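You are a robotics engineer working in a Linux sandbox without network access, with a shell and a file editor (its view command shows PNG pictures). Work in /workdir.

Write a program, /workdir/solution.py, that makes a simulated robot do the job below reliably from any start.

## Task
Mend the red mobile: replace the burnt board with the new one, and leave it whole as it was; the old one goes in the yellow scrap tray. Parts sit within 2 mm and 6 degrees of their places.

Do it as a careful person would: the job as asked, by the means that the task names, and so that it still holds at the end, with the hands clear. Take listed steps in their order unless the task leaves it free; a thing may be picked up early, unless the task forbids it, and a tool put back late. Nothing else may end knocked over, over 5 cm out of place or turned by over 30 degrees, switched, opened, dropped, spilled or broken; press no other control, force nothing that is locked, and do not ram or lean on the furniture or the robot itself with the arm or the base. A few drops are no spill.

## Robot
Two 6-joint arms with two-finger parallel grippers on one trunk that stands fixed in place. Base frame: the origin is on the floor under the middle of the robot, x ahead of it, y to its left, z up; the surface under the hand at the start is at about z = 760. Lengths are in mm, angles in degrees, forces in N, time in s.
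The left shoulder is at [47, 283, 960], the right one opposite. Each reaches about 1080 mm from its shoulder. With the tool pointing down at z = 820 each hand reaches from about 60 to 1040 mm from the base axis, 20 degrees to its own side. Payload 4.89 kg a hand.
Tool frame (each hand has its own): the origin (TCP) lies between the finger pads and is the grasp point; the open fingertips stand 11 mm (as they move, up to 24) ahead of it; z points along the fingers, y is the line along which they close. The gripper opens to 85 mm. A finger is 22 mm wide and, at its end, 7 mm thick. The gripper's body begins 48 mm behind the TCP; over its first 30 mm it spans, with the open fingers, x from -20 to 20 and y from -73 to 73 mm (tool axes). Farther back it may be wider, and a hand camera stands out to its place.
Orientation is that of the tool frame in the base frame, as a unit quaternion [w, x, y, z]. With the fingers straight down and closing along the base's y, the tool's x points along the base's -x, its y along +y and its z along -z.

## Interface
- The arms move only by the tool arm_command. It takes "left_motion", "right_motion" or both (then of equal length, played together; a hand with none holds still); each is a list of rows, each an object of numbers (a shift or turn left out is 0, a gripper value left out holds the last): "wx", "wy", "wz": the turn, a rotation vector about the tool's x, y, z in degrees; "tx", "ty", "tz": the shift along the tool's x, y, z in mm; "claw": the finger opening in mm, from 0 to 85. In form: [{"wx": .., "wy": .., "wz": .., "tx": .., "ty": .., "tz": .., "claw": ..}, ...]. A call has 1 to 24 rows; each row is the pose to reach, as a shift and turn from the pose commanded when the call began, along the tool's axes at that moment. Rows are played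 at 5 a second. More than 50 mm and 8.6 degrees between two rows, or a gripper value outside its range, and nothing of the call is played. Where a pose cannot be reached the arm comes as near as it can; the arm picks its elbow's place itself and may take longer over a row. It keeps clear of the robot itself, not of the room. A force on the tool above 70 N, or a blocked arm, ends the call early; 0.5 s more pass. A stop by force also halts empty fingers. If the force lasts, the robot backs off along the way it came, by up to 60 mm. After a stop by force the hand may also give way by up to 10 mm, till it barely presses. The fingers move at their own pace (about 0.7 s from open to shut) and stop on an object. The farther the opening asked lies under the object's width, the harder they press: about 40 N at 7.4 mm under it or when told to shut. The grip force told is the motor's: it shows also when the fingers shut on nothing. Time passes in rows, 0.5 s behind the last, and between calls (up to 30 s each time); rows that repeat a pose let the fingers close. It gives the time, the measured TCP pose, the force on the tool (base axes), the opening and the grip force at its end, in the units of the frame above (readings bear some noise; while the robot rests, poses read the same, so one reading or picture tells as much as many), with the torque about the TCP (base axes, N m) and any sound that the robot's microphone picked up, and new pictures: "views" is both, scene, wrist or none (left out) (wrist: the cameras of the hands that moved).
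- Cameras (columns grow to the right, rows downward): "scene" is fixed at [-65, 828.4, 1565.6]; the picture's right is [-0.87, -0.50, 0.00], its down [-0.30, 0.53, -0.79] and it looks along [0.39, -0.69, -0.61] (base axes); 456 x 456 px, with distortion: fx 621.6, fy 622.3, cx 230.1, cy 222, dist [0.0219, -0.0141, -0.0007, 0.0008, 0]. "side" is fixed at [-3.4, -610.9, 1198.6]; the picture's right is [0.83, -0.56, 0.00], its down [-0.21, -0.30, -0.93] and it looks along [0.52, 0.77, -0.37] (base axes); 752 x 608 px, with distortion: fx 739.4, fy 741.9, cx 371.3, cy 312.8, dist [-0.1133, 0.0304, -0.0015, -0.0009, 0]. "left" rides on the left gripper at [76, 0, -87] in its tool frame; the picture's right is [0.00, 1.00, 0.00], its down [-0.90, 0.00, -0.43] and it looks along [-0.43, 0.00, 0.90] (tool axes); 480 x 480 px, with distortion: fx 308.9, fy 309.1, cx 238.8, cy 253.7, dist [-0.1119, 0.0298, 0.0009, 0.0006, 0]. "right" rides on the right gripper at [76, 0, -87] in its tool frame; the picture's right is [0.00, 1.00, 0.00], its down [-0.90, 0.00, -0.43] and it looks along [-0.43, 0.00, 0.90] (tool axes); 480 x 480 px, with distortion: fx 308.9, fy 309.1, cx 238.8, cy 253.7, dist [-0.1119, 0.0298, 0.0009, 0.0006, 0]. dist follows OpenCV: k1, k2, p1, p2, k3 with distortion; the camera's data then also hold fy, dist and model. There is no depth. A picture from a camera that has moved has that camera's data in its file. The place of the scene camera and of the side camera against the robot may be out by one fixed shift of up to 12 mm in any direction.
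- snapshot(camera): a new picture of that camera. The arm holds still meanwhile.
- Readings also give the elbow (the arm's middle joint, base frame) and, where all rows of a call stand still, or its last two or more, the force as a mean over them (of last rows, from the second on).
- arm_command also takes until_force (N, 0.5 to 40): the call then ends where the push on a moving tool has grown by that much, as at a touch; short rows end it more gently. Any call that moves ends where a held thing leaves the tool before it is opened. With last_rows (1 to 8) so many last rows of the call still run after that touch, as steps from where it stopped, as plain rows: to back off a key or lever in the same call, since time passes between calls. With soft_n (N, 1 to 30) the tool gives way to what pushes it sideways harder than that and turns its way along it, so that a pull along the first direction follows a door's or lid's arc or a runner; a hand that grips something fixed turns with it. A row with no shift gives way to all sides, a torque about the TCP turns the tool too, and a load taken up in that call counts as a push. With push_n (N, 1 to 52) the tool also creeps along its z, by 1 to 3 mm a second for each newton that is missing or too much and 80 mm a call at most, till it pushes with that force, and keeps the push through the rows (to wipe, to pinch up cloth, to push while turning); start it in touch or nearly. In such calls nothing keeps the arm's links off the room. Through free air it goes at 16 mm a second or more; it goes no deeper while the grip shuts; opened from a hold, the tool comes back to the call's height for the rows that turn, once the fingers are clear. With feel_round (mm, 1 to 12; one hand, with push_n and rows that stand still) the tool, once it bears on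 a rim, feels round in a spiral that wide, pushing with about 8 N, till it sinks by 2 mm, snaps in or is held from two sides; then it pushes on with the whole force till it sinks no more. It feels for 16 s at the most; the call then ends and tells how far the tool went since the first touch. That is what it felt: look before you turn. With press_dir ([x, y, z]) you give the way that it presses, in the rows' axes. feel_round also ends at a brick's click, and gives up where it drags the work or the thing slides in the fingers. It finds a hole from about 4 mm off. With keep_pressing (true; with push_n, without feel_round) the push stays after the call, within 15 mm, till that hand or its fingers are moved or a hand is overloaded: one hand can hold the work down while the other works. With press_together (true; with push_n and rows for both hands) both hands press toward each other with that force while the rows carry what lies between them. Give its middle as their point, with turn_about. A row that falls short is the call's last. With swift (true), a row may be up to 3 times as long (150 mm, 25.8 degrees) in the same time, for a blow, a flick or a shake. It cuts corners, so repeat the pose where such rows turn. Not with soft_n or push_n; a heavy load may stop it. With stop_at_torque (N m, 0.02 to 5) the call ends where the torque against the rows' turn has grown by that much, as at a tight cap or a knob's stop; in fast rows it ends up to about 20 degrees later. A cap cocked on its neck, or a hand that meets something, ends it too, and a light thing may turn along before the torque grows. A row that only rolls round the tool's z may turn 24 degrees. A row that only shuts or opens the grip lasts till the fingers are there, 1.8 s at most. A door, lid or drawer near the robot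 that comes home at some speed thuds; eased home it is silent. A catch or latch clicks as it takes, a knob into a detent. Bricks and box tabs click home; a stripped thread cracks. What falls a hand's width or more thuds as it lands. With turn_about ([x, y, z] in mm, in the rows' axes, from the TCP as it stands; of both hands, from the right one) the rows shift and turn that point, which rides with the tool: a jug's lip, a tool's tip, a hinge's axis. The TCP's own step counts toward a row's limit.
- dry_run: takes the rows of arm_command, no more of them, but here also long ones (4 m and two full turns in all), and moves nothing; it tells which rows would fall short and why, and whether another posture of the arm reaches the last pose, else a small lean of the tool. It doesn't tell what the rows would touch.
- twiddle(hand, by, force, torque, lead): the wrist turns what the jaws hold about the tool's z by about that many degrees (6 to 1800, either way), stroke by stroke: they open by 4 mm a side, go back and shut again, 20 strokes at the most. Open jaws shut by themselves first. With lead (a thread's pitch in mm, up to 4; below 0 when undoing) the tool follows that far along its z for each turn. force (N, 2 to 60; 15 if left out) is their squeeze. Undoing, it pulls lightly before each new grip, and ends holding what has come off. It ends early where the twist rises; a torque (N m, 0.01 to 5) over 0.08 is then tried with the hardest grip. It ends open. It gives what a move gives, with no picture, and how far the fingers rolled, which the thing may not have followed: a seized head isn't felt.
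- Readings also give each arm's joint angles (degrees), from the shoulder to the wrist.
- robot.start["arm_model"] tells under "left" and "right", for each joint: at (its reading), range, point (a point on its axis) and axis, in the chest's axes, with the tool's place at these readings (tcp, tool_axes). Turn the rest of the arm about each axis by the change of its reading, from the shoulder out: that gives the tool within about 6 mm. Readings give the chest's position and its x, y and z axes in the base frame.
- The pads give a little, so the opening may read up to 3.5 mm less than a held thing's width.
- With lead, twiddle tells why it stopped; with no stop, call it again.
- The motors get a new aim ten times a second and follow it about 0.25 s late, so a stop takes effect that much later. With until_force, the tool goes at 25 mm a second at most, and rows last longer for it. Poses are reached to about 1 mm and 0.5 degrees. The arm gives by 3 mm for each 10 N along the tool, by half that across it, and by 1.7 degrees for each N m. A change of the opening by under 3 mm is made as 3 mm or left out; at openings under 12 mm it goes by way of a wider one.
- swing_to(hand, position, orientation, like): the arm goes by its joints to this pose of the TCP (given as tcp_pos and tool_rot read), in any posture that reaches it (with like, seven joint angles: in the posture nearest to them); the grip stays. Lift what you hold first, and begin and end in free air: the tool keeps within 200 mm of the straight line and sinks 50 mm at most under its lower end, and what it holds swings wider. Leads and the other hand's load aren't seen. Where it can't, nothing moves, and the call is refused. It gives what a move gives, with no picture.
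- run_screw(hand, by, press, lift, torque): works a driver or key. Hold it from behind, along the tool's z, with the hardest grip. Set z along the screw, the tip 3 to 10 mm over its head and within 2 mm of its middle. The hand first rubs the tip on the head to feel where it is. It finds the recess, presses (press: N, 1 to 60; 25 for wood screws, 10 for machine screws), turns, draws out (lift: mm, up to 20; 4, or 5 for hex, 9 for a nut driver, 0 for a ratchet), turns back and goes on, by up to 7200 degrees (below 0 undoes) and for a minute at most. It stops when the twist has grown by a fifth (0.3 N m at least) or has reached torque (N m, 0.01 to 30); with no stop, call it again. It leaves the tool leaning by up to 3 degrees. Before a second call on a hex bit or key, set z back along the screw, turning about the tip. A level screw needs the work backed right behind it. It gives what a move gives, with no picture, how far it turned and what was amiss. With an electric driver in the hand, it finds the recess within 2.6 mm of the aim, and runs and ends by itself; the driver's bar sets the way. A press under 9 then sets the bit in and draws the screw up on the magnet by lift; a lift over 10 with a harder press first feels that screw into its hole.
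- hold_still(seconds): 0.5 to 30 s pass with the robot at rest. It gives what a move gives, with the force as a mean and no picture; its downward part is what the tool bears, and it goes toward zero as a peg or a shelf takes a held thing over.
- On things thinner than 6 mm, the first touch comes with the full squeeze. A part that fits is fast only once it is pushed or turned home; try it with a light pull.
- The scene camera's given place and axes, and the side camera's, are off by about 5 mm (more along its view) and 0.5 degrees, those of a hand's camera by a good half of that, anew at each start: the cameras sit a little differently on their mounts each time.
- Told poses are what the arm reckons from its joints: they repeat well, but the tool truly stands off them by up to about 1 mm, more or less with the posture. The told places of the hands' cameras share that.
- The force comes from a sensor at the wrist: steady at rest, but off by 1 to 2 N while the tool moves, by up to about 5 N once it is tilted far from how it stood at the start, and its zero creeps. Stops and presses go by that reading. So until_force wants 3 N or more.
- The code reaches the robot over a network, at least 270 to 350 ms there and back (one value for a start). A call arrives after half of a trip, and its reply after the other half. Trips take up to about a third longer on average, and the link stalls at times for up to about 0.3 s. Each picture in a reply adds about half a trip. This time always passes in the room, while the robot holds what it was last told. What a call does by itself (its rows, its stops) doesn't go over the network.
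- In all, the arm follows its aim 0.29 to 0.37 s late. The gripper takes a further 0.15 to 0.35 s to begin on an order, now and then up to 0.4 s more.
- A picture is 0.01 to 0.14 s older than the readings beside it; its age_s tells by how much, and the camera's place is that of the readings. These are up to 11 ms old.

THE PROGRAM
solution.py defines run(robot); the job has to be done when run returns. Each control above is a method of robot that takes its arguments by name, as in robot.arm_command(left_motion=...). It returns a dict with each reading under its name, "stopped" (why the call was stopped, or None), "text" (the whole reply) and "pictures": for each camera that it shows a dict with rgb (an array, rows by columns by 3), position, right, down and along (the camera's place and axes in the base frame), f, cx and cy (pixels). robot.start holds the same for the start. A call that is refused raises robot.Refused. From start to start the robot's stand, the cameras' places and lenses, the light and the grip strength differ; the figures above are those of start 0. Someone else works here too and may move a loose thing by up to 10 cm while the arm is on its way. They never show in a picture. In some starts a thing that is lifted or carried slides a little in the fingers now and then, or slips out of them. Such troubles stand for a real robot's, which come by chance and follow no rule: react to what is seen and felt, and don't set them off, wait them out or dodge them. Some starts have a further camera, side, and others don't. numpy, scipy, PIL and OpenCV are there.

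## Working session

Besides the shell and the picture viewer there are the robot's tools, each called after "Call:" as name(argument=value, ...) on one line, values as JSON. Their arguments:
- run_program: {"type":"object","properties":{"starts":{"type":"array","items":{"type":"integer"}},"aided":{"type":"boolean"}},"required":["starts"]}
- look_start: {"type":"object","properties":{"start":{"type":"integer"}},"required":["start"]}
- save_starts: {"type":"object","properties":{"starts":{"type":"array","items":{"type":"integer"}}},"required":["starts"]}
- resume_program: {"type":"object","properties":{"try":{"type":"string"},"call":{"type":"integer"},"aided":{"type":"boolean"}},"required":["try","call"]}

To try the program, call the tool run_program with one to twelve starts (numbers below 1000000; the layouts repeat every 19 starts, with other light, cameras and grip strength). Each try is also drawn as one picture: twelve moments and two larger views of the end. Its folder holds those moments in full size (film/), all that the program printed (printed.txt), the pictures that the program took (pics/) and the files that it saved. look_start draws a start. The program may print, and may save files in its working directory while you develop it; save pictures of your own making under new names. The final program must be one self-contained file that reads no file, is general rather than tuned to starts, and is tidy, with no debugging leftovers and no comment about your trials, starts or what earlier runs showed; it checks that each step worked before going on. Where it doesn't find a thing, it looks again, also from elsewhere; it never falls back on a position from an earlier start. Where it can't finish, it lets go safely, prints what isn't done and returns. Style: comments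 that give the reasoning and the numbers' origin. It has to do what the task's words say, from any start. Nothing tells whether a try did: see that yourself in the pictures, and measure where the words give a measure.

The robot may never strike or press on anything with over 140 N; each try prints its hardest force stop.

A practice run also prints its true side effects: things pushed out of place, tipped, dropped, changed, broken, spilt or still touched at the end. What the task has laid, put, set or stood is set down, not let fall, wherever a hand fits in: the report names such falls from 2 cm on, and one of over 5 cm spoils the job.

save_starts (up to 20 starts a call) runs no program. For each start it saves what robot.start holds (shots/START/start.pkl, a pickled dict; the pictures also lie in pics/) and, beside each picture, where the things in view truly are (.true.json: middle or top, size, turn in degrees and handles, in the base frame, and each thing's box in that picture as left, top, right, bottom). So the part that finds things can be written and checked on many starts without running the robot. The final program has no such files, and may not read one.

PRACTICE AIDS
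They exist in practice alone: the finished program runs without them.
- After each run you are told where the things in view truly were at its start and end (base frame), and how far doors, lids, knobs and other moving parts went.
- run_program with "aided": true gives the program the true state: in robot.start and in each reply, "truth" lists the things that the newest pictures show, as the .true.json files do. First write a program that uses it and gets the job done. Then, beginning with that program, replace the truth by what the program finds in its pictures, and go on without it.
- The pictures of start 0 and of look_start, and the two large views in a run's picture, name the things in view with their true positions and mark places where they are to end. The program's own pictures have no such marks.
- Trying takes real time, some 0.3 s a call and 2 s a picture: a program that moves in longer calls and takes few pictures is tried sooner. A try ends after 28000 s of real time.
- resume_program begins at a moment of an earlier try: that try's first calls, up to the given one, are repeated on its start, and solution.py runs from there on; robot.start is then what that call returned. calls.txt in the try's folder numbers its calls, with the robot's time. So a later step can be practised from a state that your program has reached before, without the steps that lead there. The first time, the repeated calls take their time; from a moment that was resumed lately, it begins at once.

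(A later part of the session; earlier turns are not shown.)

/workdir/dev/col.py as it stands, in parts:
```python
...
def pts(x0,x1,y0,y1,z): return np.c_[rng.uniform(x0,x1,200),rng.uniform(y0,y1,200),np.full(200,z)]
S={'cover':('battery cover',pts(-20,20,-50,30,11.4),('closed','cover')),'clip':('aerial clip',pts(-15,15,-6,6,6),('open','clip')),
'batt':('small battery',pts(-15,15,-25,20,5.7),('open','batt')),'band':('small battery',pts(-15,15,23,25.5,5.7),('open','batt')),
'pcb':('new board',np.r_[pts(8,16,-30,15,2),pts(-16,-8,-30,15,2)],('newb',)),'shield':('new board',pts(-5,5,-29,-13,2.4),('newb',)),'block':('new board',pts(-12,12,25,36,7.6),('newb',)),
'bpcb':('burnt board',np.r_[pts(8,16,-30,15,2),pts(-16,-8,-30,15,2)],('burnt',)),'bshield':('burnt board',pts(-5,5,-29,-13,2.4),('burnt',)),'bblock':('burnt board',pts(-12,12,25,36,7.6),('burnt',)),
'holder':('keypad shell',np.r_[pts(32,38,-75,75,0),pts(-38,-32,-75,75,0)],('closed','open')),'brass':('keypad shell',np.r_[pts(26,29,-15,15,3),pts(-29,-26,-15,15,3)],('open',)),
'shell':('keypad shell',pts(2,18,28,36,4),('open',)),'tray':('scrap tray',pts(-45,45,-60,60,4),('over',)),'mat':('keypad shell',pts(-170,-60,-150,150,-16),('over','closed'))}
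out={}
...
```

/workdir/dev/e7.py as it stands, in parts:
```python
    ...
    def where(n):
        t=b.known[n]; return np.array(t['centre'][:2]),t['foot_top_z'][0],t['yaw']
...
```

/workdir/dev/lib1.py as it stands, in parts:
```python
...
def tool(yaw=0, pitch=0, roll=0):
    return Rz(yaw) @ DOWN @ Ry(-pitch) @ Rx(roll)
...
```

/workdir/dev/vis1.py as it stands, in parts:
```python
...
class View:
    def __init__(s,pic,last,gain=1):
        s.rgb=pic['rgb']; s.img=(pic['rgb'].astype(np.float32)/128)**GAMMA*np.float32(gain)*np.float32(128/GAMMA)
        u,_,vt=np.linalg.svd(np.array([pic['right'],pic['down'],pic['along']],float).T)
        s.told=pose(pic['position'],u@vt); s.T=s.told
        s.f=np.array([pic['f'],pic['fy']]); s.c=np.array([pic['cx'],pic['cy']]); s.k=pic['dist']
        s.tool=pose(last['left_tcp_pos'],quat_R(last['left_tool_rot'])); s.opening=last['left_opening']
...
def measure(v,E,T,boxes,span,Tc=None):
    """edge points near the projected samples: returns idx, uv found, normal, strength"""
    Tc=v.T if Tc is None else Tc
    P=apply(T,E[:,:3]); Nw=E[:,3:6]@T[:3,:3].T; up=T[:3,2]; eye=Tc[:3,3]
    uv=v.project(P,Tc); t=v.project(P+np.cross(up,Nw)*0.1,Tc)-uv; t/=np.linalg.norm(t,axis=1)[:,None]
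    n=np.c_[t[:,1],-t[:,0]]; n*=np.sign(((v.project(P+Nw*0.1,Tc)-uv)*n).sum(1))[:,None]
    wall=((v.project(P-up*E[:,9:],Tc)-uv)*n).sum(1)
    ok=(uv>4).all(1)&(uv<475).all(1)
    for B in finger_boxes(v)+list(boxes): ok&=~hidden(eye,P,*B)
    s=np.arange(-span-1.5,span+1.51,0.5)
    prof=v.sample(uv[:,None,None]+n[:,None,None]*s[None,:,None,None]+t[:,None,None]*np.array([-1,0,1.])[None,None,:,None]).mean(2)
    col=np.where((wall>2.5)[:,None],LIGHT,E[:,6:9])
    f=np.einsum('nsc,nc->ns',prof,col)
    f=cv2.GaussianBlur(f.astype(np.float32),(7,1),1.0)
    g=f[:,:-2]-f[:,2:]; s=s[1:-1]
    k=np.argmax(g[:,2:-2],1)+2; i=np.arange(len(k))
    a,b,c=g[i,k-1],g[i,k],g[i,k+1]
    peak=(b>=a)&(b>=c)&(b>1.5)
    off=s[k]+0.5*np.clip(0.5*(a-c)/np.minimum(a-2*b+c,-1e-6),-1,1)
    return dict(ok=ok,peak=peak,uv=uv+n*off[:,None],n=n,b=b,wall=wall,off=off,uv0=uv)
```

```bash
cd /workdir; cat > dev/p1.py <<'E'
"""Replace the burnt board of the red mobile with the new one.

The left hand does all the work and sees by its own camera.  Cover, aerial clip and battery
come off and are laid on the mat, the burnt board goes into the scrap tray, and the new board,
battery, clip and cover go in.  Things are found by their colours and then measured by fitting
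their edges.  The pockets are tighter than the arm is exact, so the last millimetre is felt.

Lengths are in mm, angles in degrees, forces in N; a pose is a 4 x 4 matrix.
"""
import math
from dataclasses import dataclass, replace

import cv2
import numpy as np
from numpy.linalg import inv, norm
from scipy.optimize import least_squares
from scipy.spatial.transform import Rotation


# ---------------------------------------------------------------------------------- geometry

def pose(place=(0, 0, 0), axes=np.eye(3)):
    T = np.eye(4)
    T[:3, :3], T[:3, 3] = axes, place
    return T


def shift(x=0, y=0, z=0):
    return pose((x, y, z))


def turn(x=0, y=0, z=0):
    return pose(axes=Rotation.from_rotvec([x, y, z], degrees=True).as_matrix())


def step(six):
    """The pose for a shift and a rotation vector; steps() is its inverse."""
    return shift(*six[:3]) @ turn(*six[3:])


def steps(T):
    return np.r_[T[:3, 3], Rotation.from_matrix(T[:3, :3]).as_rotvec(degrees=True)]


def apply(T, points):
    return np.asarray(points, float) @ T[:3, :3].T + T[:3, 3]


def flat(x, y, z, yaw):
    return shift(x, y, z) @ turn(z=yaw)


def yaw_of(T):
    return math.degrees(math.atan2(-T[0, 1], T[1, 1]))


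def tilt_of(T):
    return math.degrees(math.acos(np.clip(T[2, 2], -1, 1)))


def pierces(eye, points, T, low, high):
    """Whether the line of sight to each point runs through the box low..high of frame T."""
    eye = apply(inv(T), eye)
    rays = apply(inv(T), points) - eye + 1e-9
    a, b = (low - eye) / rays, (high - eye) / rays
    enter, leave = np.minimum(a, b).max(-1), np.maximum(a, b).min(-1)
    return (enter < leave) & (enter < 1) & (leave > 0)


def finger_reach(opening):
    """How far the fingertips stand ahead of the TCP: the fingers swing forward as they close.
    The values are heights at which the tips touch a flat surface."""
    return np.interp(opening, [14, 25, 38, 47, 60, 85], [24.2, 24.0, 22.8, 21.4, 18.9, 10.8])


# ------------------------------------------------------------------------------- the things
# Each thing has its frame in the middle of its underside, z up, y toward the loudspeaker end
# of the mobile.  The sizes are the things' own, measured by triangulation with the hand camera.

# Colours as the camera shows them once it is balanced on the mat.
MAT_RGB = (110, 130, 138)
PALETTE = [("mat", MAT_RGB), ("mat", (78, 92, 98)), ("blue", (66, 78, 105)),
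           ("red", (173, 60, 60)), ("orange", (205, 127, 55)), ("orange", (150, 88, 42)),
           ("yellow", (210, 167, 50)), ("yellow", (158, 124, 38)),
           ("white", (213, 209, 200)), ("white", (160, 154, 145)),
           ("green", (54, 107, 66)), ("green", (105, 160, 118)),
           ("dark", (56, 54, 54)), ("dark", (87, 78, 57)), ("dark", (70, 50, 40))]

# Mixes of red, green and blue that are higher inside an edge than outside it.
LIGHT, WARM, RED = (0.33, 0.34, 0.33), (0.5, 0.5, -1), (1, -1, 0)
DARK, COOL, UNRED = (-0.33, -0.34, -0.33), (-0.5, -1, 1), (-1, 1, 0)


def edge_table(xy, normals, z, mix, wall):
    """One row for each edge point: place (3), outward normal (3), mix (3), height of the
    wall under the edge."""
    ones = np.ones((len(xy), 1))
    return np.c_[xy, z * ones, normals, 0 * ones, mix * ones, wall * ones]


def rectangle(x0, x1, y0, y1, z, mix, wall=0, corner=1, sides=(0, 1, 2, 3)):
    """Edge points 2.5 mm apart on the sides (-x, +x, -y, +y) of a level rectangle."""
    def spaced(a, b):
        return np.linspace(a + corner, b - corner, max(2, round((b - a - 2 * corner) / 2.5)))
    lines = [([(x0, y) for y in spaced(y0, y1)], (-1, 0)), ([(x1, y) for y in spaced(y0, y1)], (1, 0)),
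             ([(x, y0) for x in spaced(x0, x1)], (0, -1)), ([(x, y1) for x in spaced(x0, x1)], (0, 1))]
    return np.vstack([edge_table(xy, [normal] * len(xy), z, mix, wall)
                      for xy, normal in (lines[side] for side in sides)])


def arc(x, y, radius, z, mix, wall=0, start=0, sweep=360, count=16):
    angles = np.radians(start + sweep * (np.arange(count) + 0.5) / count)
    normals = np.c_[np.cos(angles), np.sin(angles)]
    return edge_table((x, y) + radius * normals, normals, z, mix, wall)


def moved(edges, y, z):
    return edges + np.r_[0, y, z, np.zeros(7)]


@dataclass(frozen=True, eq=False)
class Thing:
    name: str
    size: tuple             # half width, half length, height
    patches: list           # seen from above, painted in order: x0, x1, y0, y1, colour, weight
    edges: np.ndarray = None
    seat: tuple = None      # y and z of its place in the holder's frame
    grip: tuple = None      # y of the grip, width there, fingertips' height over the underside
    snap_push: float = 0    # the most that a snap fit is pressed with; 0 if it lies loose

    def box(self, T, margin=1.0):
        x, y, z = self.size
        return T, np.array([-x - margin, -y - margin, 0]), np.array([x + margin, y + margin, z])


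# The grips are as deep as the rims round each pocket allow, since the last 2.5 mm of a
# fingertip are rounded and don't hold.  A board is taken by the block that stands on it:
# its own edges lie down in the shell.
SHIELD_EDGES = np.vstack([rectangle(-6.55, 6.55, -31, -10.9, 2.45, LIGHT),
                          rectangle(-6.55, 6.55, -6, 14.1, 2.45, LIGHT)])
SHIELD_PATCHES = [(-6.5, 6.5, -31, -11, "white", 0.17), (-6.5, 6.5, -6, 14, "white", 0.17)]

COVER = Thing(
    "cover", (23.25, 55.9, 11.4),
    [(-30, 30, -63, 63, "red", -0.5), (-23, 23, -56, 56, "red", 0.85), (8, 14, 40, 46, "dark", 0.15)],
    np.vstack([rectangle(-23.25, 23.25, -55.9, 55.9, 11.4, RED, 11, corner=9),
               arc(11.07, 43.14, 4.3, 11.4, UNRED)]
              + [arc(15.25 * sx, 47.9 * sy, 8, 11.4, RED, 11, start, 90, 4)
                 for sx, sy, start in ((1, 1, 0), (-1, 1, 90), (-1, -1, 180), (1, -1, 270))]),
    seat=(0, 20.2), grip=(0, 47, 2.6), snap_push=36)
CLIP = Thing(
    "aerial clip", (16.42, 6.88, 6.15),
    [(-22, 22, -13, 13, "orange", -0.6), (-16.5, 16.5, -7, 7, "orange", 1)],
    rectangle(-16.42, 16.42, -6.88, 6.88, 6.15, RED, 1),
    seat=(18, 23.8), grip=(2, 33, 0.8), snap_push=26)
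BATTERY = Thing(
    "battery", (16.9, 26.42, 5.75),
    [(-23, 23, -32, 32, "white", -0.5), (-17, 17, -26.5, 22, "white", 0.7), (-17, 17, 22, 26.5, "yellow", 0.3)],
    np.vstack([rectangle(-16.9, 16.9, -26.42, 21.8, 5.75, LIGHT, 5.5, sides=(0, 1, 2)),
               rectangle(-16.9, 16.9, -26.42, 21.8, 5.75, (0, 0, 1), sides=(3,)),
               rectangle(-16.9, 16.9, 21.8, 26.42, 5.75, WARM, 5.5, sides=(0, 1, 3))]),
    seat=(-20, 22.05), grip=(0, 34, 2.0))
BURNT_BOARD = Thing(
    "burnt board", (19, 39, 7.6),
    [(-19, 19, -39, 39, "dark", 0.4), (-14, 14, 23, 37, "dark", 0.26)] + SHIELD_PATCHES,
    SHIELD_EDGES, seat=(-12, 20), grip=(30.5, 28, 2.8))
NEW_BOARD = Thing(
    "new board", (19, 39, 7.6),
    [(-25, 25, -45, 45, "green", -0.3), (-19, 19, -39, 39, "green", 0.45), (-14, 14, 23, 37, "white", 0.21)]
    + SHIELD_PATCHES,
    np.vstack([SHIELD_EDGES, rectangle(-13.83, 13.83, 22.95, 37.45, 7.6, LIGHT, 6)]),
    seat=(-12, 20), grip=(30.5, 28, 2.8))
TRAY = Thing(
    "scrap tray", (60, 75, 18), [(-69, 69, -84, 84, "yellow", -0.6), (-60, 60, -75, 75, "yellow", 1)])

# The blue holder with its brass jaws and clamp knob; the mobile's shell is fast in it.
HOLDER_EDGES = np.vstack([
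    rectangle(-39.75, 39.75, -79.9, 79.9, 15.9, COOL, 16)[::2],
    rectangle(25.3, 29.9, -16.9, 16.9, 19, WARM, 3), rectangle(-29.9, -25.3, -16.9, 16.9, 19, WARM, 3),
    rectangle(-13.4, 13.4, 57.9, 62.5, 19, WARM, 3), rectangle(-13.4, 13.4, -62.5, -57.9, 19, WARM, 3)])
HOLDER_PATCHES = [(-47, 47, -87, 87, "blue", -0.3), (-40, 40, -80, 80, "blue", 0.6), (-30, 30, -63, 63, "blue", 0),
                  (-5, 5, -97, -86, "yellow", 0.1)]
PHONE = Thing(
    "mobile", (39.75, 79.9, 19),
    HOLDER_PATCHES + [(-13, 13, 58, 62.5, "yellow", 0.1), (-15, -1, 34, 48, "white", 0.2)],
    np.vstack([HOLDER_EDGES, arc(-8.06, 41.15, 7.53, 24.25, LIGHT, 1), arc(-8.06, 41.15, 5, 24.25, DARK)]))
CLOSED_PHONE = replace(
    PHONE, patches=HOLDER_PATCHES + [(-23, 23, -56, 56, "red", 0.3)],
    edges=np.vstack([HOLDER_EDGES, moved(COVER.edges, *COVER.seat)]))
SHELL_BOX = np.array([-24, -56.5, 16]), np.array([24, 56.5, 22])


# ----------------------------------------------------------------------------------- seeing

def linear(rgb):
    """Undo the camera's gamma: a blurred edge is symmetric only in linear light.  The scale
    keeps steps near mid grey the size that they have in the picture."""
    return (np.asarray(rgb, np.float32) / 128) ** 2.2 * (128 / 2.2)


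def hues(light):
    """Red share, green share and log brightness, each over its spread within one surface."""
    rgb = np.maximum(light, 0.05) ** (1 / 2.2)
    total = rgb.sum(-1)
    return np.stack([rgb[..., 0] / total / 0.02, rgb[..., 1] / total / 0.02, np.log(total) / 0.25], -1)


def colour_maps(light):
    """For each colour name, where the picture is nearest to that colour."""
    seen = hues(light)
    nearest = np.argmin([((seen - hues(linear(rgb))) ** 2).sum(-1) for _, rgb in PALETTE], 0)
    names = np.array([name for name, _ in PALETTE])[nearest]
    return {name: names == name for name, _ in PALETTE}


class View:
    """A picture of the hand camera, with the tool's pose and opening at that moment."""

    def __init__(self, picture, tool, opening, mount, gain):
        self.light = linear(picture["rgb"]) * np.float32(gain)
        u, _, vt = np.linalg.svd(np.array([picture["right"], picture["down"], picture["along"]]).T)
        self.told = pose(picture["position"], u @ vt)
        self.camera = self.told @ mount
        self.focal = np.array([picture["f"], picture["fy"]])
        self.centre = np.array([picture["cx"], picture["cy"]])
        self.dist = picture["dist"]
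        self.tool = tool
        # What the hand hides: the gripper's body, and on each side a fingertip and its links.
        half, tip = opening / 2, finger_reach(opening)
        self.screens = [(tool, np.array([-40, -80, -120]), np.array([28, 80, -46]))]
        for side in (tool, tool @ turn(z=180)):
            self.screens += [(side, np.array([-12, half - 0.8, tip - 40]), np.array([12, half + 9, tip + 0.8])),
                             (side, np.array([-21, half - 1.5, -70]), np.array([21, 80, tip - 33]))]

    def project(self, points, camera=None):
        local = apply(inv(self.camera if camera is None else camera), points)
        x, y = (np.clip(local[..., i] / np.maximum(local[..., 2], 1), -1.5, 1.5) for i in (0, 1))
        k1, k2, p1, p2, k3 = self.dist
        r2 = x * x + y * y
        scale = 1 + r2 * (k1 + r2 * (k2 + r2 * k3))
        return np.stack([x * scale + 2 * p1 * x * y + p2 * (r2 + 2 * x * x),
                         y * scale + 2 * p2 * x * y + p1 * (r2 + 2 * y * y)], -1) * self.focal + self.centre

    def shows(self, points, screens=()):
        pixels = self.project(points)
        shown = ((pixels > 4) & (pixels < np.array(self.light.shape[1::-1]) - 5)).all(-1)
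        for screen in [*self.screens, *screens]:
            shown &= ~pierces(self.camera[:3, 3], points, *screen)
        return shown

    def sample(self, pixels):
        grid = pixels.reshape(len(pixels), -1, 2).astype(np.float32)
        values = cv2.remap(self.light, grid, None, cv2.INTER_CUBIC, borderMode=cv2.BORDER_REPLICATE)
        return values.reshape(*pixels.shape[:-1], 3)


class Plan:
    """The level plane at height z as seen from straight above, sorted by colour."""
    CELL = 1.5

    def __init__(self, view, middle, reach, z):
        along = np.arange(-reach, reach, self.CELL)
        x, y = np.meshgrid(middle[0] + along, middle[1] + along)
        self.points = np.stack([x, y, np.full(x.shape, z)], -1)
        self.shown = view.shows(self.points)
        self.light = cv2.GaussianBlur(view.sample(view.project(self.points)), (3, 3), 0.6)
        self.colours = {name: where & self.shown for name, where in colour_maps(self.light).items()}

    def match(self, thing, allowed, usual_yaw, count=3):
        """The places (score, x, y, yaw) where the thing's patches fit best; a perfect match
        scores 1.  Of two directions that look alike, the one nearer the usual yaw wins."""
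        reach = math.ceil(max(math.hypot(x, y) for p in thing.patches for x in p[:2] for y in p[2:4]) / self.CELL)
        x, y = np.meshgrid(*[np.arange(-reach, reach + 1) * self.CELL] * 2)
        best, best_yaw = np.full(self.shown.shape, -1.0), np.zeros(self.shown.shape)
        for off in range(-180, 180, 6):
            c, s = math.cos(math.radians(usual_yaw + off)), math.sin(math.radians(usual_yaw + off))
            u, v = c * x + s * y, c * y - s * x
            painted = np.full(x.shape, -1)
            for i, (x0, x1, y0, y1, _, _) in enumerate(thing.patches):
                painted[(u >= x0) & (u < x1) & (v >= y0) & (v < y1)] = i
            kernels = {}
            for i, (*_, colour, weight) in enumerate(thing.patches):
                kernels[colour] = kernels.get(colour, 0) + (painted == i) * weight / (painted == i).sum()
            score = sum(cv2.filter2D(self.colours[colour].astype(np.float32), -1, kernel.astype(np.float32),
                                     borderType=cv2.BORDER_CONSTANT) for colour, kernel in kernels.items())
            score -= 0.04 * abs(off) / 180
            best_yaw[score > best] = usual_yaw + off
            best = np.maximum(best, score)
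        best[~allowed] = -1
        found = []
        for _ in range(count):
            cell = np.unravel_index(best.argmax(), best.shape)
            found.append((best[cell], *self.points[cell][:2], best_yaw[cell]))
            best[norm(self.points - self.points[cell], axis=-1) < 15] = -1
        return found


class Edges:
    """What a view shows across each edge point of a thing at pose T, up to span pixels off."""

    def __init__(self, view, edges, T, screens, span):
        points, outward, up = apply(T, edges[:, :3]), edges[:, 3:6] @ T[:3, :3].T, T[:3, 2]
        pixels = view.project(points)
        along = view.project(points + 0.1 * np.cross(up, outward)) - pixels
        along /= norm(along, axis=1, keepdims=True) + 1e-9
        across = along[:, ::-1] * (1, -1)
        across *= np.sign(((view.project(points + 0.1 * outward) - pixels) * across).sum(1))[:, None]
        # Where the wall under an edge faces the camera, the edge parts the lit top from that
        # wall; a wall under 3 pixels wide runs together with its edge and would bias it.
        wall = ((view.project(points - up * edges[:, 9:]) - pixels) * across).sum(1)
        mix = np.where(wall[:, None] > 2.5, LIGHT, edges[:, 6:9])
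        use = view.shows(points, screens) & ((wall < 0.8) | (wall > 3))
        offsets = np.arange(-span - 1.5, span + 1.6, 0.5)
        strips = view.sample(pixels[:, None, None] + across[:, None, None] * offsets[:, None, None]
                             + along[:, None, None] * np.array([[-1], [0], [1]])).mean(2)
        profile = cv2.GaussianBlur(np.einsum("nsc,nc->ns", strips, mix), (7, 1), 1.0)[use]
        self.view, self.local, self.pixels, self.across = view, edges[use, :3], pixels[use], across[use]
        self.slope, self.offsets = profile[:, :-2] - profile[:, 2:], offsets[1:-1]
        # The steepest fall, placed between the samples by a parabola.  Grain stays under 1.5.
        k = self.slope[:, 2:-2].argmax(1) + 2
        a, b, c = (self.slope[np.arange(len(k)), k + i] for i in (-1, 0, 1))
        self.found = (b >= a) & (b >= c) & (b > 1.5)
        self.offset = self.offsets[k] + 0.25 * (a - c) / np.minimum(a - 2 * b + c, -1e-6)

    def travel(self, T, camera=None):
        """How far each point lies across its edge if the thing is at T instead."""
        return ((self.view.project(apply(T, self.local), camera) - self.pixels) * self.across).sum(1)

    def misfit(self, T, camera=None):
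        """Residuals for least squares; those well over 0.4 pixels count as strays."""
        miss = (self.travel(T, camera) - self.offset)[self.found] / 0.4
        return 0.4 * np.sign(miss) * np.sqrt(np.log1p(miss ** 2))

    def support(self, T, changes):
        """For each small change of T, how much edge lies under the points."""
        rates = np.array([self.travel(T @ step(d)) for d in 0.1 * np.eye(6)]) / 0.1
        strength = self.slope.clip(0) / self.slope.max(1, keepdims=True).clip(3)
        cells = np.rint((changes @ rates - self.offsets[0]) * 2).astype(int).clip(0, len(self.offsets) - 1)
        return strength[np.arange(len(strength)), cells].sum(1)


def fit(edges, views, guess, spread, screens=()):
    """Fit a thing's edges to the views.  spread is how far off the guess may be along and about
    the thing's axes.  Gives the pose and the share of the edge points that lie on edges."""
    spread, random = np.array(spread, float), np.random.default_rng(0)

    def look(change, span):
        return [Edges(view, edges, guess @ step(change), screens, span) for view in views]

    # A random search, drawn ever tighter round the best so far, keeps clear of false edges.
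    seen, change = look(np.zeros(6), 24), np.zeros(6)
    if sum(len(e.local) for e in seen) < 15:
        return guess, 0.0
    for scale in (1, 0.5, 0.25, 0.1):
        tries = np.vstack([change, change + random.normal(size=(1500, 6)) * spread * scale])
        scores = sum(e.support(guess, tries) for e in seen) - 0.5 * ((tries / spread) ** 2).sum(1)
        change = tries[scores.argmax()]
    for span in (3, 2, 1.5):
        seen = look(change, span)
        change = least_squares(
            lambda d: np.concatenate([e.misfit(guess @ step(d)) for e in seen] + [d / spread * 0.5]),
            change, method="lm", xtol=1e-4, ftol=1e-4, diff_step=None).x
    shares = [np.mean(e.found & (abs(e.offset) < 0.8)) for e in look(change, 2) if len(e.local) >= 15]
    return guess @ step(change), min(shares, default=0.0)
E
cat > dev/off.py <<'E'
import sys,pickle,glob,time; sys.path.insert(0,'/workdir/dev')
from p1 import *
np.set_printoptions(suppress=True,precision=2,linewidth=170)
MOUNT={2:(-3.15,-1.56,0.44,-0.04,-0.05,-0.03),3:(0,0.08,2.27,-0.17,0.26,-0.22),6:(1.13,2.34,5.36,-0.09,0.09,0.33),12:(-0.03,-1.58,3.65,0.32,-0.1,-0.21)}
TN={COVER:'battery cover',CLIP:'aerial clip',BATTERY:'small battery',BURNT_BOARD:'burnt board',NEW_BOARD:'new board',TRAY:'scrap tray'}
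def toolof(L):
    w,x,y,z=L['left_tool_rot']; return pose(L['left_tcp_pos'],Rotation.from_quat([x,y,z,w]).as_matrix())
GAIN={}
def load(f,s=None):
    if s is None: s=int(f.split('start')[1].split('/')[0])
    d=pickle.load(open(f,'rb'))
    if s not in GAIN:
        GAIN[s]=1; v=load(f'/workdir/runs/009_start{s}/s001_over.pkl'); c=v.known['keypad shell']['centre']
        P=Plan(v,(c[0]-100,c[1]),40,766); GAIN[s]=linear(MAT_RGB)/np.median(P.light[P.shown],0)
    v=View(d['pic'],toolof(d['last']),d['last']['left_opening'],step(np.array(MOUNT[s])),GAIN[s]); v.known=d['known']; v.name=f; v.rgb=d['pic']['rgb']; v.tag=f.split('/')[-1][5:-4]; return v
def truth(v,th):
    if th in (PHONE,CLOSED_PHONE):
        t=v.known['keypad shell']; return flat(*t['centre'][:2],766,t['yaw']+90)
    t=v.known[TN[th]]; return flat(*t['centre'][:2],t['foot_top_z'][0],t['yaw']+90)
COL=dict(mat=(138,130,110),blue=(200,60,20),red=(30,30,220),orange=(0,128,255),yellow=(0,230,230),white=(255,255,255),green=(0,180,0),dark=(40,40,40))
def paint(P):
    im=np.zeros((*P.shown.shape,3),np.uint8); im[:]=(90,0,90)
    for k,m in P.colours.items(): im[m]=COL[k]
    return im[::-1]
E
cat > dev/t1.py <<'E'
from off import *
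ims=[]
for s in (2,3,6,12):
    row=[]
    for tag in ('s001','s015','s035','s047'):
        v=load(glob.glob(f'/workdir/runs/009_start{s}/{tag}*.pkl')[0]); c=v.known['keypad shell']['centre']
        t=time.time(); P=Plan(v,(c[0]-30,c[1]+(120 if tag=='s047' else 0)),260,772); row.append(paint(P))
    ims.append(np.hstack(row))
print(time.time()-t,GAIN)
cv2.imwrite('/workdir/z.png',np.vstack(ims))
E
cd dev; python3 t1.py
```

```text
0.14521169662475586 {2: array([0.96, 0.98, 1.02], dtype=float32), 3: array([0.9 , 0.97, 1.18], dtype=float32), 6: array([1.25, 1.46, 1.56], dtype=float32), 12: array([1.5 , 1.24, 1.11], dtype=float32)}
```

View /workdir/z.png

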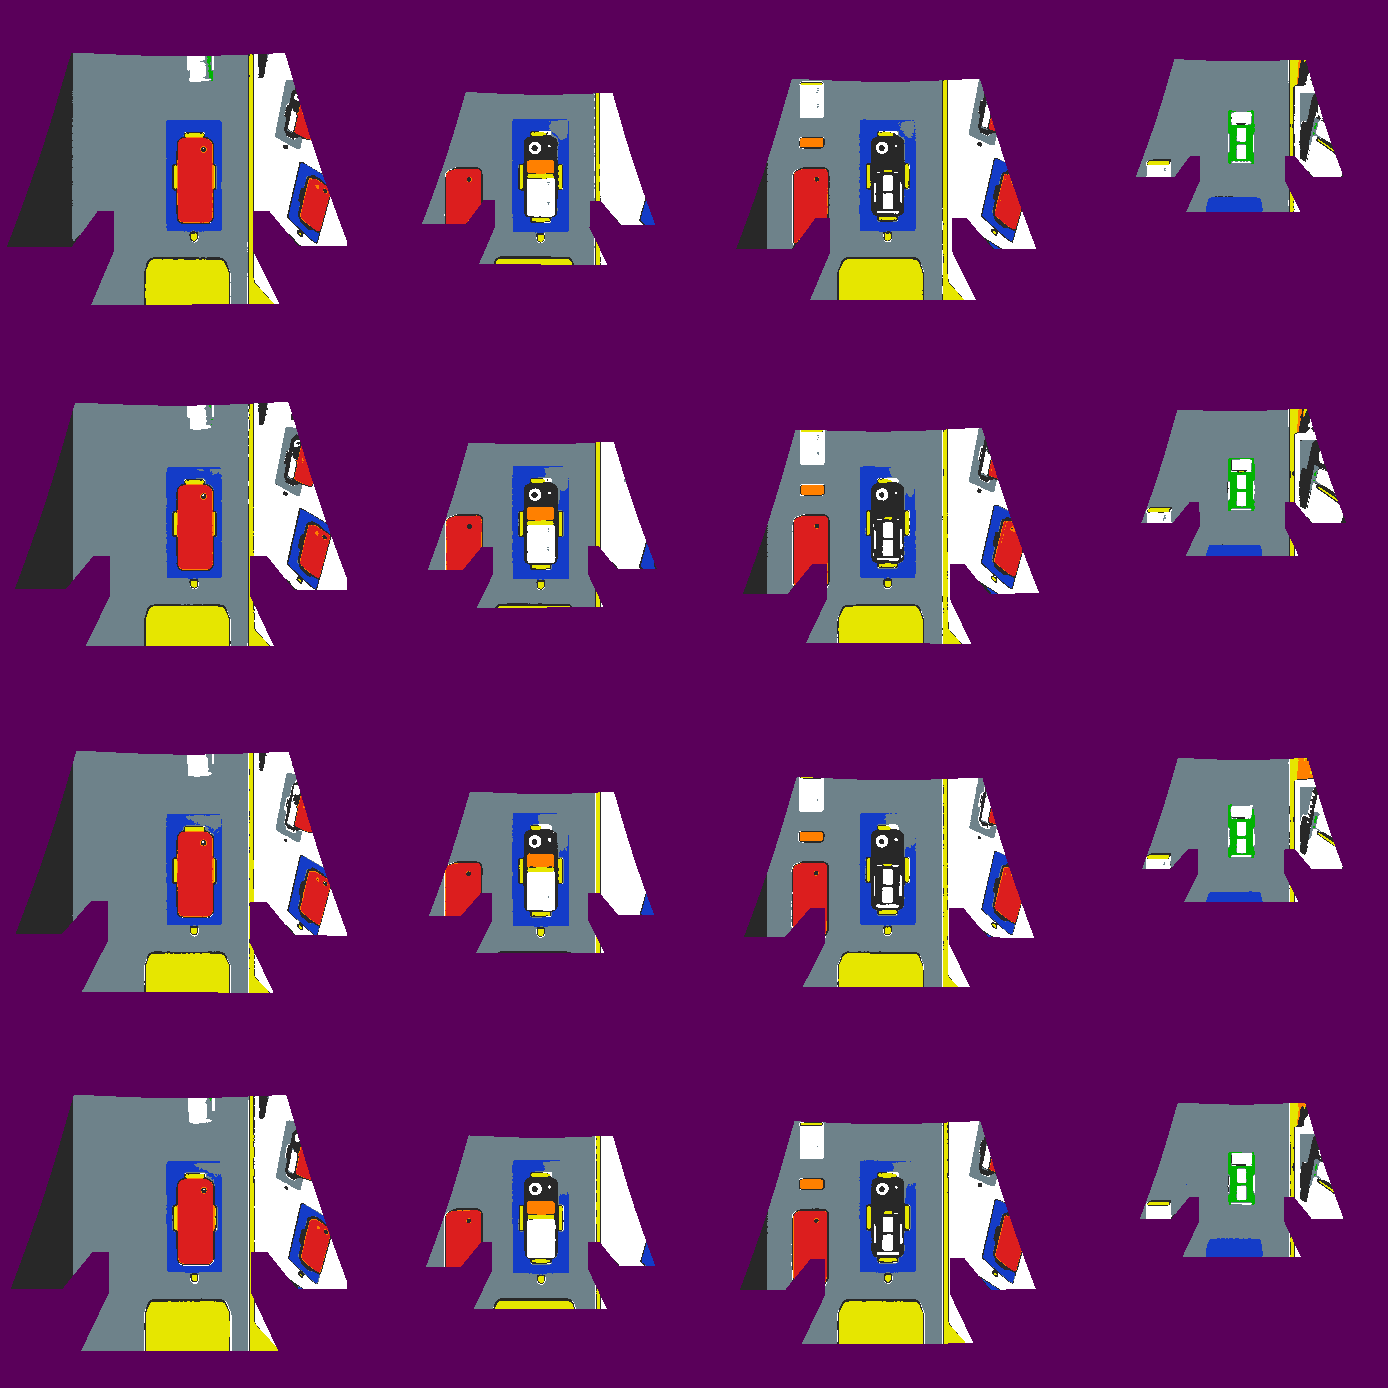

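```bash
cd /workdir/dev; cat > t2.py <<'E'
from off import *
def matarea(P):
    n,lab,st,_=cv2.connectedComponentsWithStats(cv2.erode(P.colours['mat'].astype(np.uint8),np.ones((3,3))))
    hull=cv2.convexHull(cv2.findNonZero((lab==1+st[1:,4].argmax()).astype(np.uint8)))
    return cv2.fillConvexPoly(np.zeros(lab.shape,np.uint8),hull,1)>0
for s in (2,3,6,12):
    for tag,ths in (('s001',(CLOSED_PHONE,COVER,TRAY,CLIP,BATTERY,BURNT_BOARD)),('s015',(PHONE,CLIP,BATTERY)),('s035',(PHONE,CLIP,BURNT_BOARD,COVER,TRAY,NEW_BOARD)),('s047',(NEW_BOARD,BATTERY,BURNT_BOARD)),('s041',(BURNT_BOARD,)),('s061',(BATTERY,)),('s069',(CLIP,)),('s081',(COVER,))):
        v=load(glob.glob(f'/workdir/runs/009_start{s}/{tag}*.pkl')[0])
        for th in ths:
            try: T=truth(v,th)
            except KeyError: T=flat(0,0,766,0)
            t=time.time(); P=Plan(v,v.tool[:2,3],200,T[2,3]+th.size[2]*0.7)
            r=P.match(th,matarea(P),0); t1=time.time()-t
            sc,x,y,yaw=r[0]; out='%2d %s %-12s %.2f (%.2f) err %6.1f %6.1f %4.0f t%.1f'%(s,tag,th.name,sc,r[1][0],x-T[0,3],y-T[1,3],yaw-yaw_of(T),t1)
            if th.edges is not None:
                t=time.time(); F,q=fit(th.edges,[v],flat(x,y,T[2,3],yaw),(2,2,.3,.2,.2,3))
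                out+='  q %.2f %s t%.1f'%(q,steps(inv(T)@F),time.time()-t)
            print(out)
E
python3 t2.py
```

```text
 2 s001 mobile       0.85 (0.61) err   -1.1   -0.2    0 t1.3  q 0.90 [-0.37  0.17 -0.34  0.12  0.04  0.01] t0.1
 2 s001 cover        0.92 (0.66) err    0.4   -0.2    0 t0.9  q 0.99 [-0.32  0.06 -0.33  0.1   0.02  0.02] t0.0
 2 s001 scrap tray   0.31 (0.31) err   17.9   47.3   48 t0.6
 2 s001 aerial clip  0.11 (0.10) err  482.4  -72.2  -72 t0.6  q 0.21 [478.28 -72.89  -0.01   0.    -0.01 -71.66] t0.1
 2 s001 battery      0.41 (0.30) err  459.9   95.8    6 t1.5  q 0.47 [462.83  95.81   0.03  -0.    -0.     0.26] t0.0
 2 s001 burnt board  0.43 (0.42) err  273.9 -136.7   36 t1.5  q 0.17 [ 274.48 -140.34    0.05    0.     -0.     36.16] t0.0
 2 s015 mobile       0.73 (0.48) err   -0.8   -1.0    0 t1.2  q 1.00 [-0.35  0.08 -0.39  0.05 -0.03 -0.01] t0.1
 2 s015 aerial clip  0.88 (0.46) err   -0.8    0.5   -6 t0.6  q 1.00 [-0.39  0.28 -0.08  0.01  0.01  0.29] t0.0
 2 s015 battery      0.91 (0.49) err   -0.8   -0.5    0 t1.4  q 1.00 [-0.41  0.06 -0.14  0.17 -0.01  0.  ] t0.0
 2 s035 mobile       0.76 (0.43) err   -0.2   -0.6    0 t1.2  q 1.00 [-0.21  0.12 -0.35  0.13 -0.04 -0.01] t0.1
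 2 s035 aerial clip  0.94 (0.51) err    0.8   -0.1    0 t0.6  q 1.00 [-0.11 -0.31 -0.05  0.01 -0.03  0.1 ] t0.0
 2 s035 burnt board  0.94 (0.73) err   -0.2    0.9    0 t1.5  q 1.00 [-0.3   0.25  0.05 -0.02 -0.   -0.13] t0.0
 2 s035 cover        0.70 (0.64) err   -1.7   -0.1    0 t0.9  q 1.00 [-0.73 -0.14  0.03 -0.06  0.03  0.01] t0.0
 2 s035 scrap tray   0.39 (0.39) err    0.8   69.4    0 t0.6
 2 s035 new board    0.38 (0.37) err -124.2  -85.6    0 t0.8  q 0.36 [-121.93  -83.08    0.11    0.03    0.01    0.48] t0.0
 2 s047 new board    0.85 (0.58) err   -0.5    1.7    0 t0.8  q 1.00 [-0.36  0.27 -0.    0.01  0.01 -0.01] t0.0
 2 s047 battery      0.51 (0.33) err   -1.0   -0.8    0 t1.4  q 1.00 [-1.07 -0.21  0.   -0.03  0.   -0.04] t0.0
 2 s047 burnt board  0.34 (0.31) err   18.5  380.2    0 t1.5  q 0.93 [ 18.67 378.94   0.29  -0.1   -0.     0.04] t0.0
 2 s041 burnt board  0.92 (0.48) err   -0.3    3.0    0 t1.4  q 1.00 [-0.61  0.13  0.07  0.02 -0.01  0.05] t0.0
 2 s061 battery      0.88 (0.43) err   -1.1    1.0    0 t1.4  q 1.00 [-0.47  0.24 -0.03  0.02 -0.    0.06] t0.0
 2 s069 aerial clip  0.99 (0.51) err    0.9   -0.7    0 t0.6  q 1.00 [-0.19 -0.2   0.02 -0.01 -0.    0.01] t0.0
 2 s081 cover        0.92 (0.69) err   -0.5    0.2    0 t0.9  q 1.00 [-0.61  0.3  -0.36 -0.06 -0.02 -0.  ] t0.0
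 3 s001 mobile       0.85 (0.60) err   -0.6   -0.4    0 t1.2  q 0.91 [ 0.15 -0.18 -0.46  0.18  0.01 -0.02] t0.1
 3 s001 cover        0.90 (0.68) err    0.9   -0.4    0 t0.8  q 1.00 [ 0.19 -0.32 -0.53  0.22  0.04 -0.  ] t0.0
 3 s001 scrap tray   0.32 (0.31) err   18.4   47.1   48 t0.6
 3 s001 aerial clip  0.11 (0.09) err  407.4  -85.4   -6 t0.6  q 0.06 [407.12 -85.35  -0.    -0.    -0.    -6.01] t0.0
 3 s001 battery      0.43 (0.35) err  408.9  148.6   12 t1.4  q 0.24 [409.46 149.59   0.01  -0.    -0.    11.57] t0.0
 3 s001 burnt board  0.41 (0.41) err  225.9  -52.4   42 t1.4  q 0.08 [227.01 -51.92  -0.03   0.01  -0.    42.95] t0.0
 3 s015 mobile       0.70 (0.48) err   -0.5    0.2    0 t1.2  q 0.99 [ 0.12  0.15 -0.3   0.12 -0.06 -0.06] t0.1
 3 s015 aerial clip  0.88 (0.50) err   -0.5    0.2   -6 t0.5  q 1.00 [ 0.12  0.29 -0.01 -0.    0.01  0.08] t0.0
 3 s015 battery      0.88 (0.48) err   -0.5    0.7    0 t1.3  q 1.00 [ 0.09  0.08 -0.18  0.07  0.01  0.  ] t0.0
 3 s035 mobile       0.73 (0.45) err   -0.2   -0.5    0 t1.2  q 1.00 [-0.02  0.19 -0.29  0.1  -0.04 -0.04] t0.1
 3 s035 aerial clip  0.95 (0.50) err   -0.2   -0.5    0 t0.5  q 1.00 [-0.02  0.21 -0.03 -0.   -0.02  0.03] t0.0
 3 s035 burnt board  0.92 (0.72) err   -0.2    1.0    0 t1.3  q 1.00 [ 0.2   0.16  0.01 -0.03 -0.   -0.05] t0.0
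 3 s035 cover        0.65 (0.59) err   -1.7    0.0    0 t0.8  q 0.99 [-0.4   0.04  0.02 -0.06  0.04  0.  ] t0.0
 3 s035 scrap tray   0.36 (0.36) err    0.8   69.5    0 t0.5
 3 s035 new board    0.38 (0.37) err -127.2  -85.5   -6 t0.8  q 0.28 [-127.98  -82.99    0.21    0.01    0.     -1.33] t0.0
 3 s047 new board    0.83 (0.54) err    0.3    1.6    0 t0.7  q 1.00 [-0.08 -0.24 -0.13  0.    0.01  0.04] t0.0
 3 s047 battery      0.34 (0.33) err    8.8    0.6    6 t1.4  q 0.60 [ 7.11 -0.67  0.07  0.   -0.02  0.28] t0.0
 3 s047 burnt board  0.35 (0.32) err   20.3  380.1    0 t1.5  q 0.95 [ 19.89 378.44   0.2   -0.09   0.     0.08] t0.0
 3 s041 burnt board  0.85 (0.46) err    1.0    2.2    0 t1.4  q 1.00 [ 0.46  0.01  0.07 -0.09 -0.    0.11] t0.0
 3 s061 battery      0.90 (0.45) err    0.3   -0.2    0 t1.4  q 1.00 [-0.34 -0.1  -0.12  0.04 -0.   -0.03] t0.0
 3 s069 aerial clip  0.96 (0.48) err    0.3    0.0    0 t0.6  q 1.00 [-0.07 -0.16 -0.06  0.01  0.    0.04] t0.0
 3 s081 cover        0.89 (0.66) err   -0.3   -1.4    0 t0.8  q 0.99 [-0.21  0.1  -0.03 -0.08 -0.03  0.13] t0.0
 6 s001 mobile       0.77 (0.60) err   -0.2    0.9    0 t1.2  q 0.90 [ 0.05  0.12 -0.    0.12 -0.02 -0.01] t0.1
 6 s001 cover        0.92 (0.68) err   -0.2   -0.6    0 t0.8  q 0.99 [ 0.08 -0.08 -0.2   0.09  0.02  0.05] t0.0
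 6 s001 scrap tray   0.31 (0.31) err   18.8   46.9   48 t0.6
 6 s001 aerial clip  0.18 (0.12) err  533.3  -66.6  -72 t0.6  q 0.35 [529.85 -67.57  -0.02   0.01   0.   -71.08] t0.0
 6 s001 battery      0.43 (0.33) err  510.8   92.4   90 t1.3  q 0.32 [508.35  92.43  -0.     0.    -0.    89.58] t0.0
 6 s001 burnt board  0.41 (0.41) err  324.8 -119.1   42 t1.1  q 0.29 [ 326.72 -119.08   -0.03   -0.      0.     42.37] t0.0
 6 s015 mobile       0.67 (0.48) err   -0.7   -0.2    0 t0.9  q 0.99 [ 0.08  0.06  0.2   0.07 -0.03 -0.05] t0.0
 6 s015 aerial clip  0.87 (0.50) err   -0.7   -0.2   -6 t0.4  q 1.00 [ 0.08  0.06  0.01  0.02  0.01 -0.04] t0.0
 6 s015 battery      0.89 (0.48) err    0.8    0.3    0 t1.0  q 1.00 [ 0.1  -0.11  0.1  -0.    0.   -0.02] t0.0
 6 s035 mobile       0.69 (0.44) err   -0.7   -0.4    0 t1.1  q 0.99 [-0.08  0.36 -0.03  0.13  0.03 -0.03] t0.0
 6 s035 aerial clip  0.93 (0.51) err    0.3    0.1    0 t0.4  q 1.00 [-0.76 -0.19 -0.02  0.   -0.04 -0.08] t0.0
 6 s035 burnt board  0.92 (0.72) err   -0.7    1.1    0 t1.0  q 1.00 [-0.23  0.26 -0.05  0.01 -0.   -0.09] t0.0
 6 s035 cover        0.58 (0.56) err   -2.7    0.1    0 t0.6  q 1.00 [-0.67 -0.06  0.01 -0.    0.03  0.03] t0.0
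 6 s035 scrap tray   0.33 (0.33) err   -4.2   62.1   24 t0.4
 6 s035 new board    0.38 (0.37) err -124.7  -85.4    0 t0.6  q 0.41 [-127.63  -82.42    0.01    0.02   -0.01    1.4 ] t0.0
 6 s047 new board    0.85 (0.58) err   -0.3    1.3    0 t0.5  q 1.00 [-0.15  0.07 -0.04 -0.08  0.    0.05] t0.0
 6 s047 battery      0.36 (0.34) err    7.7    1.8    6 t1.0  q 0.66 [ 7.1   0.1   0.05  0.   -0.02  0.28] t0.0
 6 s047 burnt board  0.35 (0.32) err   16.7  268.3    0 t1.1  q 1.00 [ 16.85 266.65   0.14  -0.08  -0.     0.03] t0.0
 6 s041 burnt board  0.31 (0.28) err  -22.5   -7.8  -24 t1.0  q 0.11 [-22.55  -7.75  -0.03   0.01  -0.   -27.19] t0.0
 6 s061 battery      0.86 (0.46) err    1.7    0.7    0 t1.0  q 1.00 [-0.17  0.52  0.08 -0.04 -0.    0.07] t0.0
 6 s069 aerial clip  0.96 (0.48) err   -0.1   -0.5    0 t0.5  q 1.00 [-0.54 -0.45  0.01 -0.01 -0.   -0.16] t0.0
 6 s081 cover        0.89 (0.66) err   -1.3   -1.5    0 t0.7  q 1.00 [-0.36  0.11  0.28 -0.09  0.01  0.04] t0.0
12 s001 mobile       0.78 (0.62) err    0.2    0.8    0 t1.0  q 0.90 [ 0.45 -0.09  0.1   0.12  0.02 -0.01] t0.1
12 s001 cover        0.92 (0.70) err    0.2   -0.7    0 t0.9  q 0.97 [ 0.53 -0.31 -0.12  0.05  0.01  0.05] t0.0
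12 s001 scrap tray   0.31 (0.30) err   17.7   45.3   48 t0.5
12 s001 aerial clip  0.20 (0.11) err  433.7  -16.7  -72 t0.4  q 0.26 [432.9  -15.68  -0.01  -0.01  -0.01 -74.78] t0.0
12 s001 battery      0.45 (0.34) err  409.7  149.8   12 t1.0  q 0.14 [410.72 150.53   0.01  -0.    -0.     9.7 ] t0.1
12 s001 burnt board  0.41 (0.41) err  225.2  -79.7   42 t1.3  q 0.15 [226.55 -79.04  -0.03  -0.     0.    41.07] t0.0
12 s015 mobile       0.72 (0.48) err   -0.5   -0.4    0 t1.2  q 0.99 [ 0.53  0.12  0.19  0.11 -0.17 -0.04] t0.1
12 s015 aerial clip  0.87 (0.50) err   -0.5   -0.4   -6 t0.5  q 1.00 [ 0.48  0.08  0.06 -0.    0.01 -0.  ] t0.0
12 s015 battery      0.89 (0.48) err    1.0    0.1    0 t1.1  q 1.00 [ 0.45 -0.03  0.19 -0.01  0.02  0.06] t0.0
12 s035 mobile       0.75 (0.44) err   -0.6   -0.5    0 t1.0  q 0.99 [ 0.29 -0.12  0.27  0.07 -0.13 -0.06] t0.1
12 s035 aerial clip  0.97 (0.53) err    0.4   -0.5    0 t0.5  q 1.00 [-0.17 -0.02 -0.01  0.   -0.    0.09] t0.0
12 s035 burnt board  0.92 (0.72) err   -0.6    1.0    0 t1.4  q 1.00 [ 0.14 -0.31  0.06 -0.05  0.   -0.09] t0.0
12 s035 cover        0.63 (0.61) err   -1.1   -1.5    0 t0.8  q 1.00 [-0.3  -0.81  0.12 -0.03  0.16 -0.01] t0.0
12 s035 scrap tray   0.40 (0.40) err    3.4   80.0   -6 t0.6
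12 s035 new board    0.38 (0.38) err -127.6  -76.5  -24 t0.7  q 0.21 [-128.4   -77.07    0.06   -0.01    0.01  -23.26] t0.0
12 s047 new board    0.86 (0.58) err   -0.3    1.4    0 t0.7  q 1.00 [ 0.13  0.16  0.09 -0.1  -0.   -0.03] t0.0
12 s047 battery      0.47 (0.34) err    3.2    0.4    0 t1.4  q 1.00 [-0.2   0.24  0.05  0.01 -0.01 -0.13] t0.0
12 s047 burnt board  0.35 (0.32) err   20.7  379.9    0 t1.4  q 0.89 [ 21.13 378.6    0.26  -0.09   0.    -0.01] t0.0
12 s041 burnt board  0.90 (0.46) err    0.9    3.0    0 t1.4  q 1.00 [ 0.69  0.15  0.08 -0.03 -0.   -0.1 ] t0.0
12 s061 battery      0.83 (0.41) err    1.4    0.0   -1 t1.3  q 1.00 [ 0.31 -0.23  0.14  0.01  0.03 -0.26] t0.0
12 s069 aerial clip  0.97 (0.48) err    0.4   -0.2    0 t0.5  q 1.00 [ 0.05  0.08  0.04 -0.02  0.    0.01] t0.0
12 s081 cover        0.93 (0.69) err    0.0   -1.4    0 t0.8  q 1.00 [ 0.38 -0.41  0.34 -0.12 -0.01  0.07] t0.0
```

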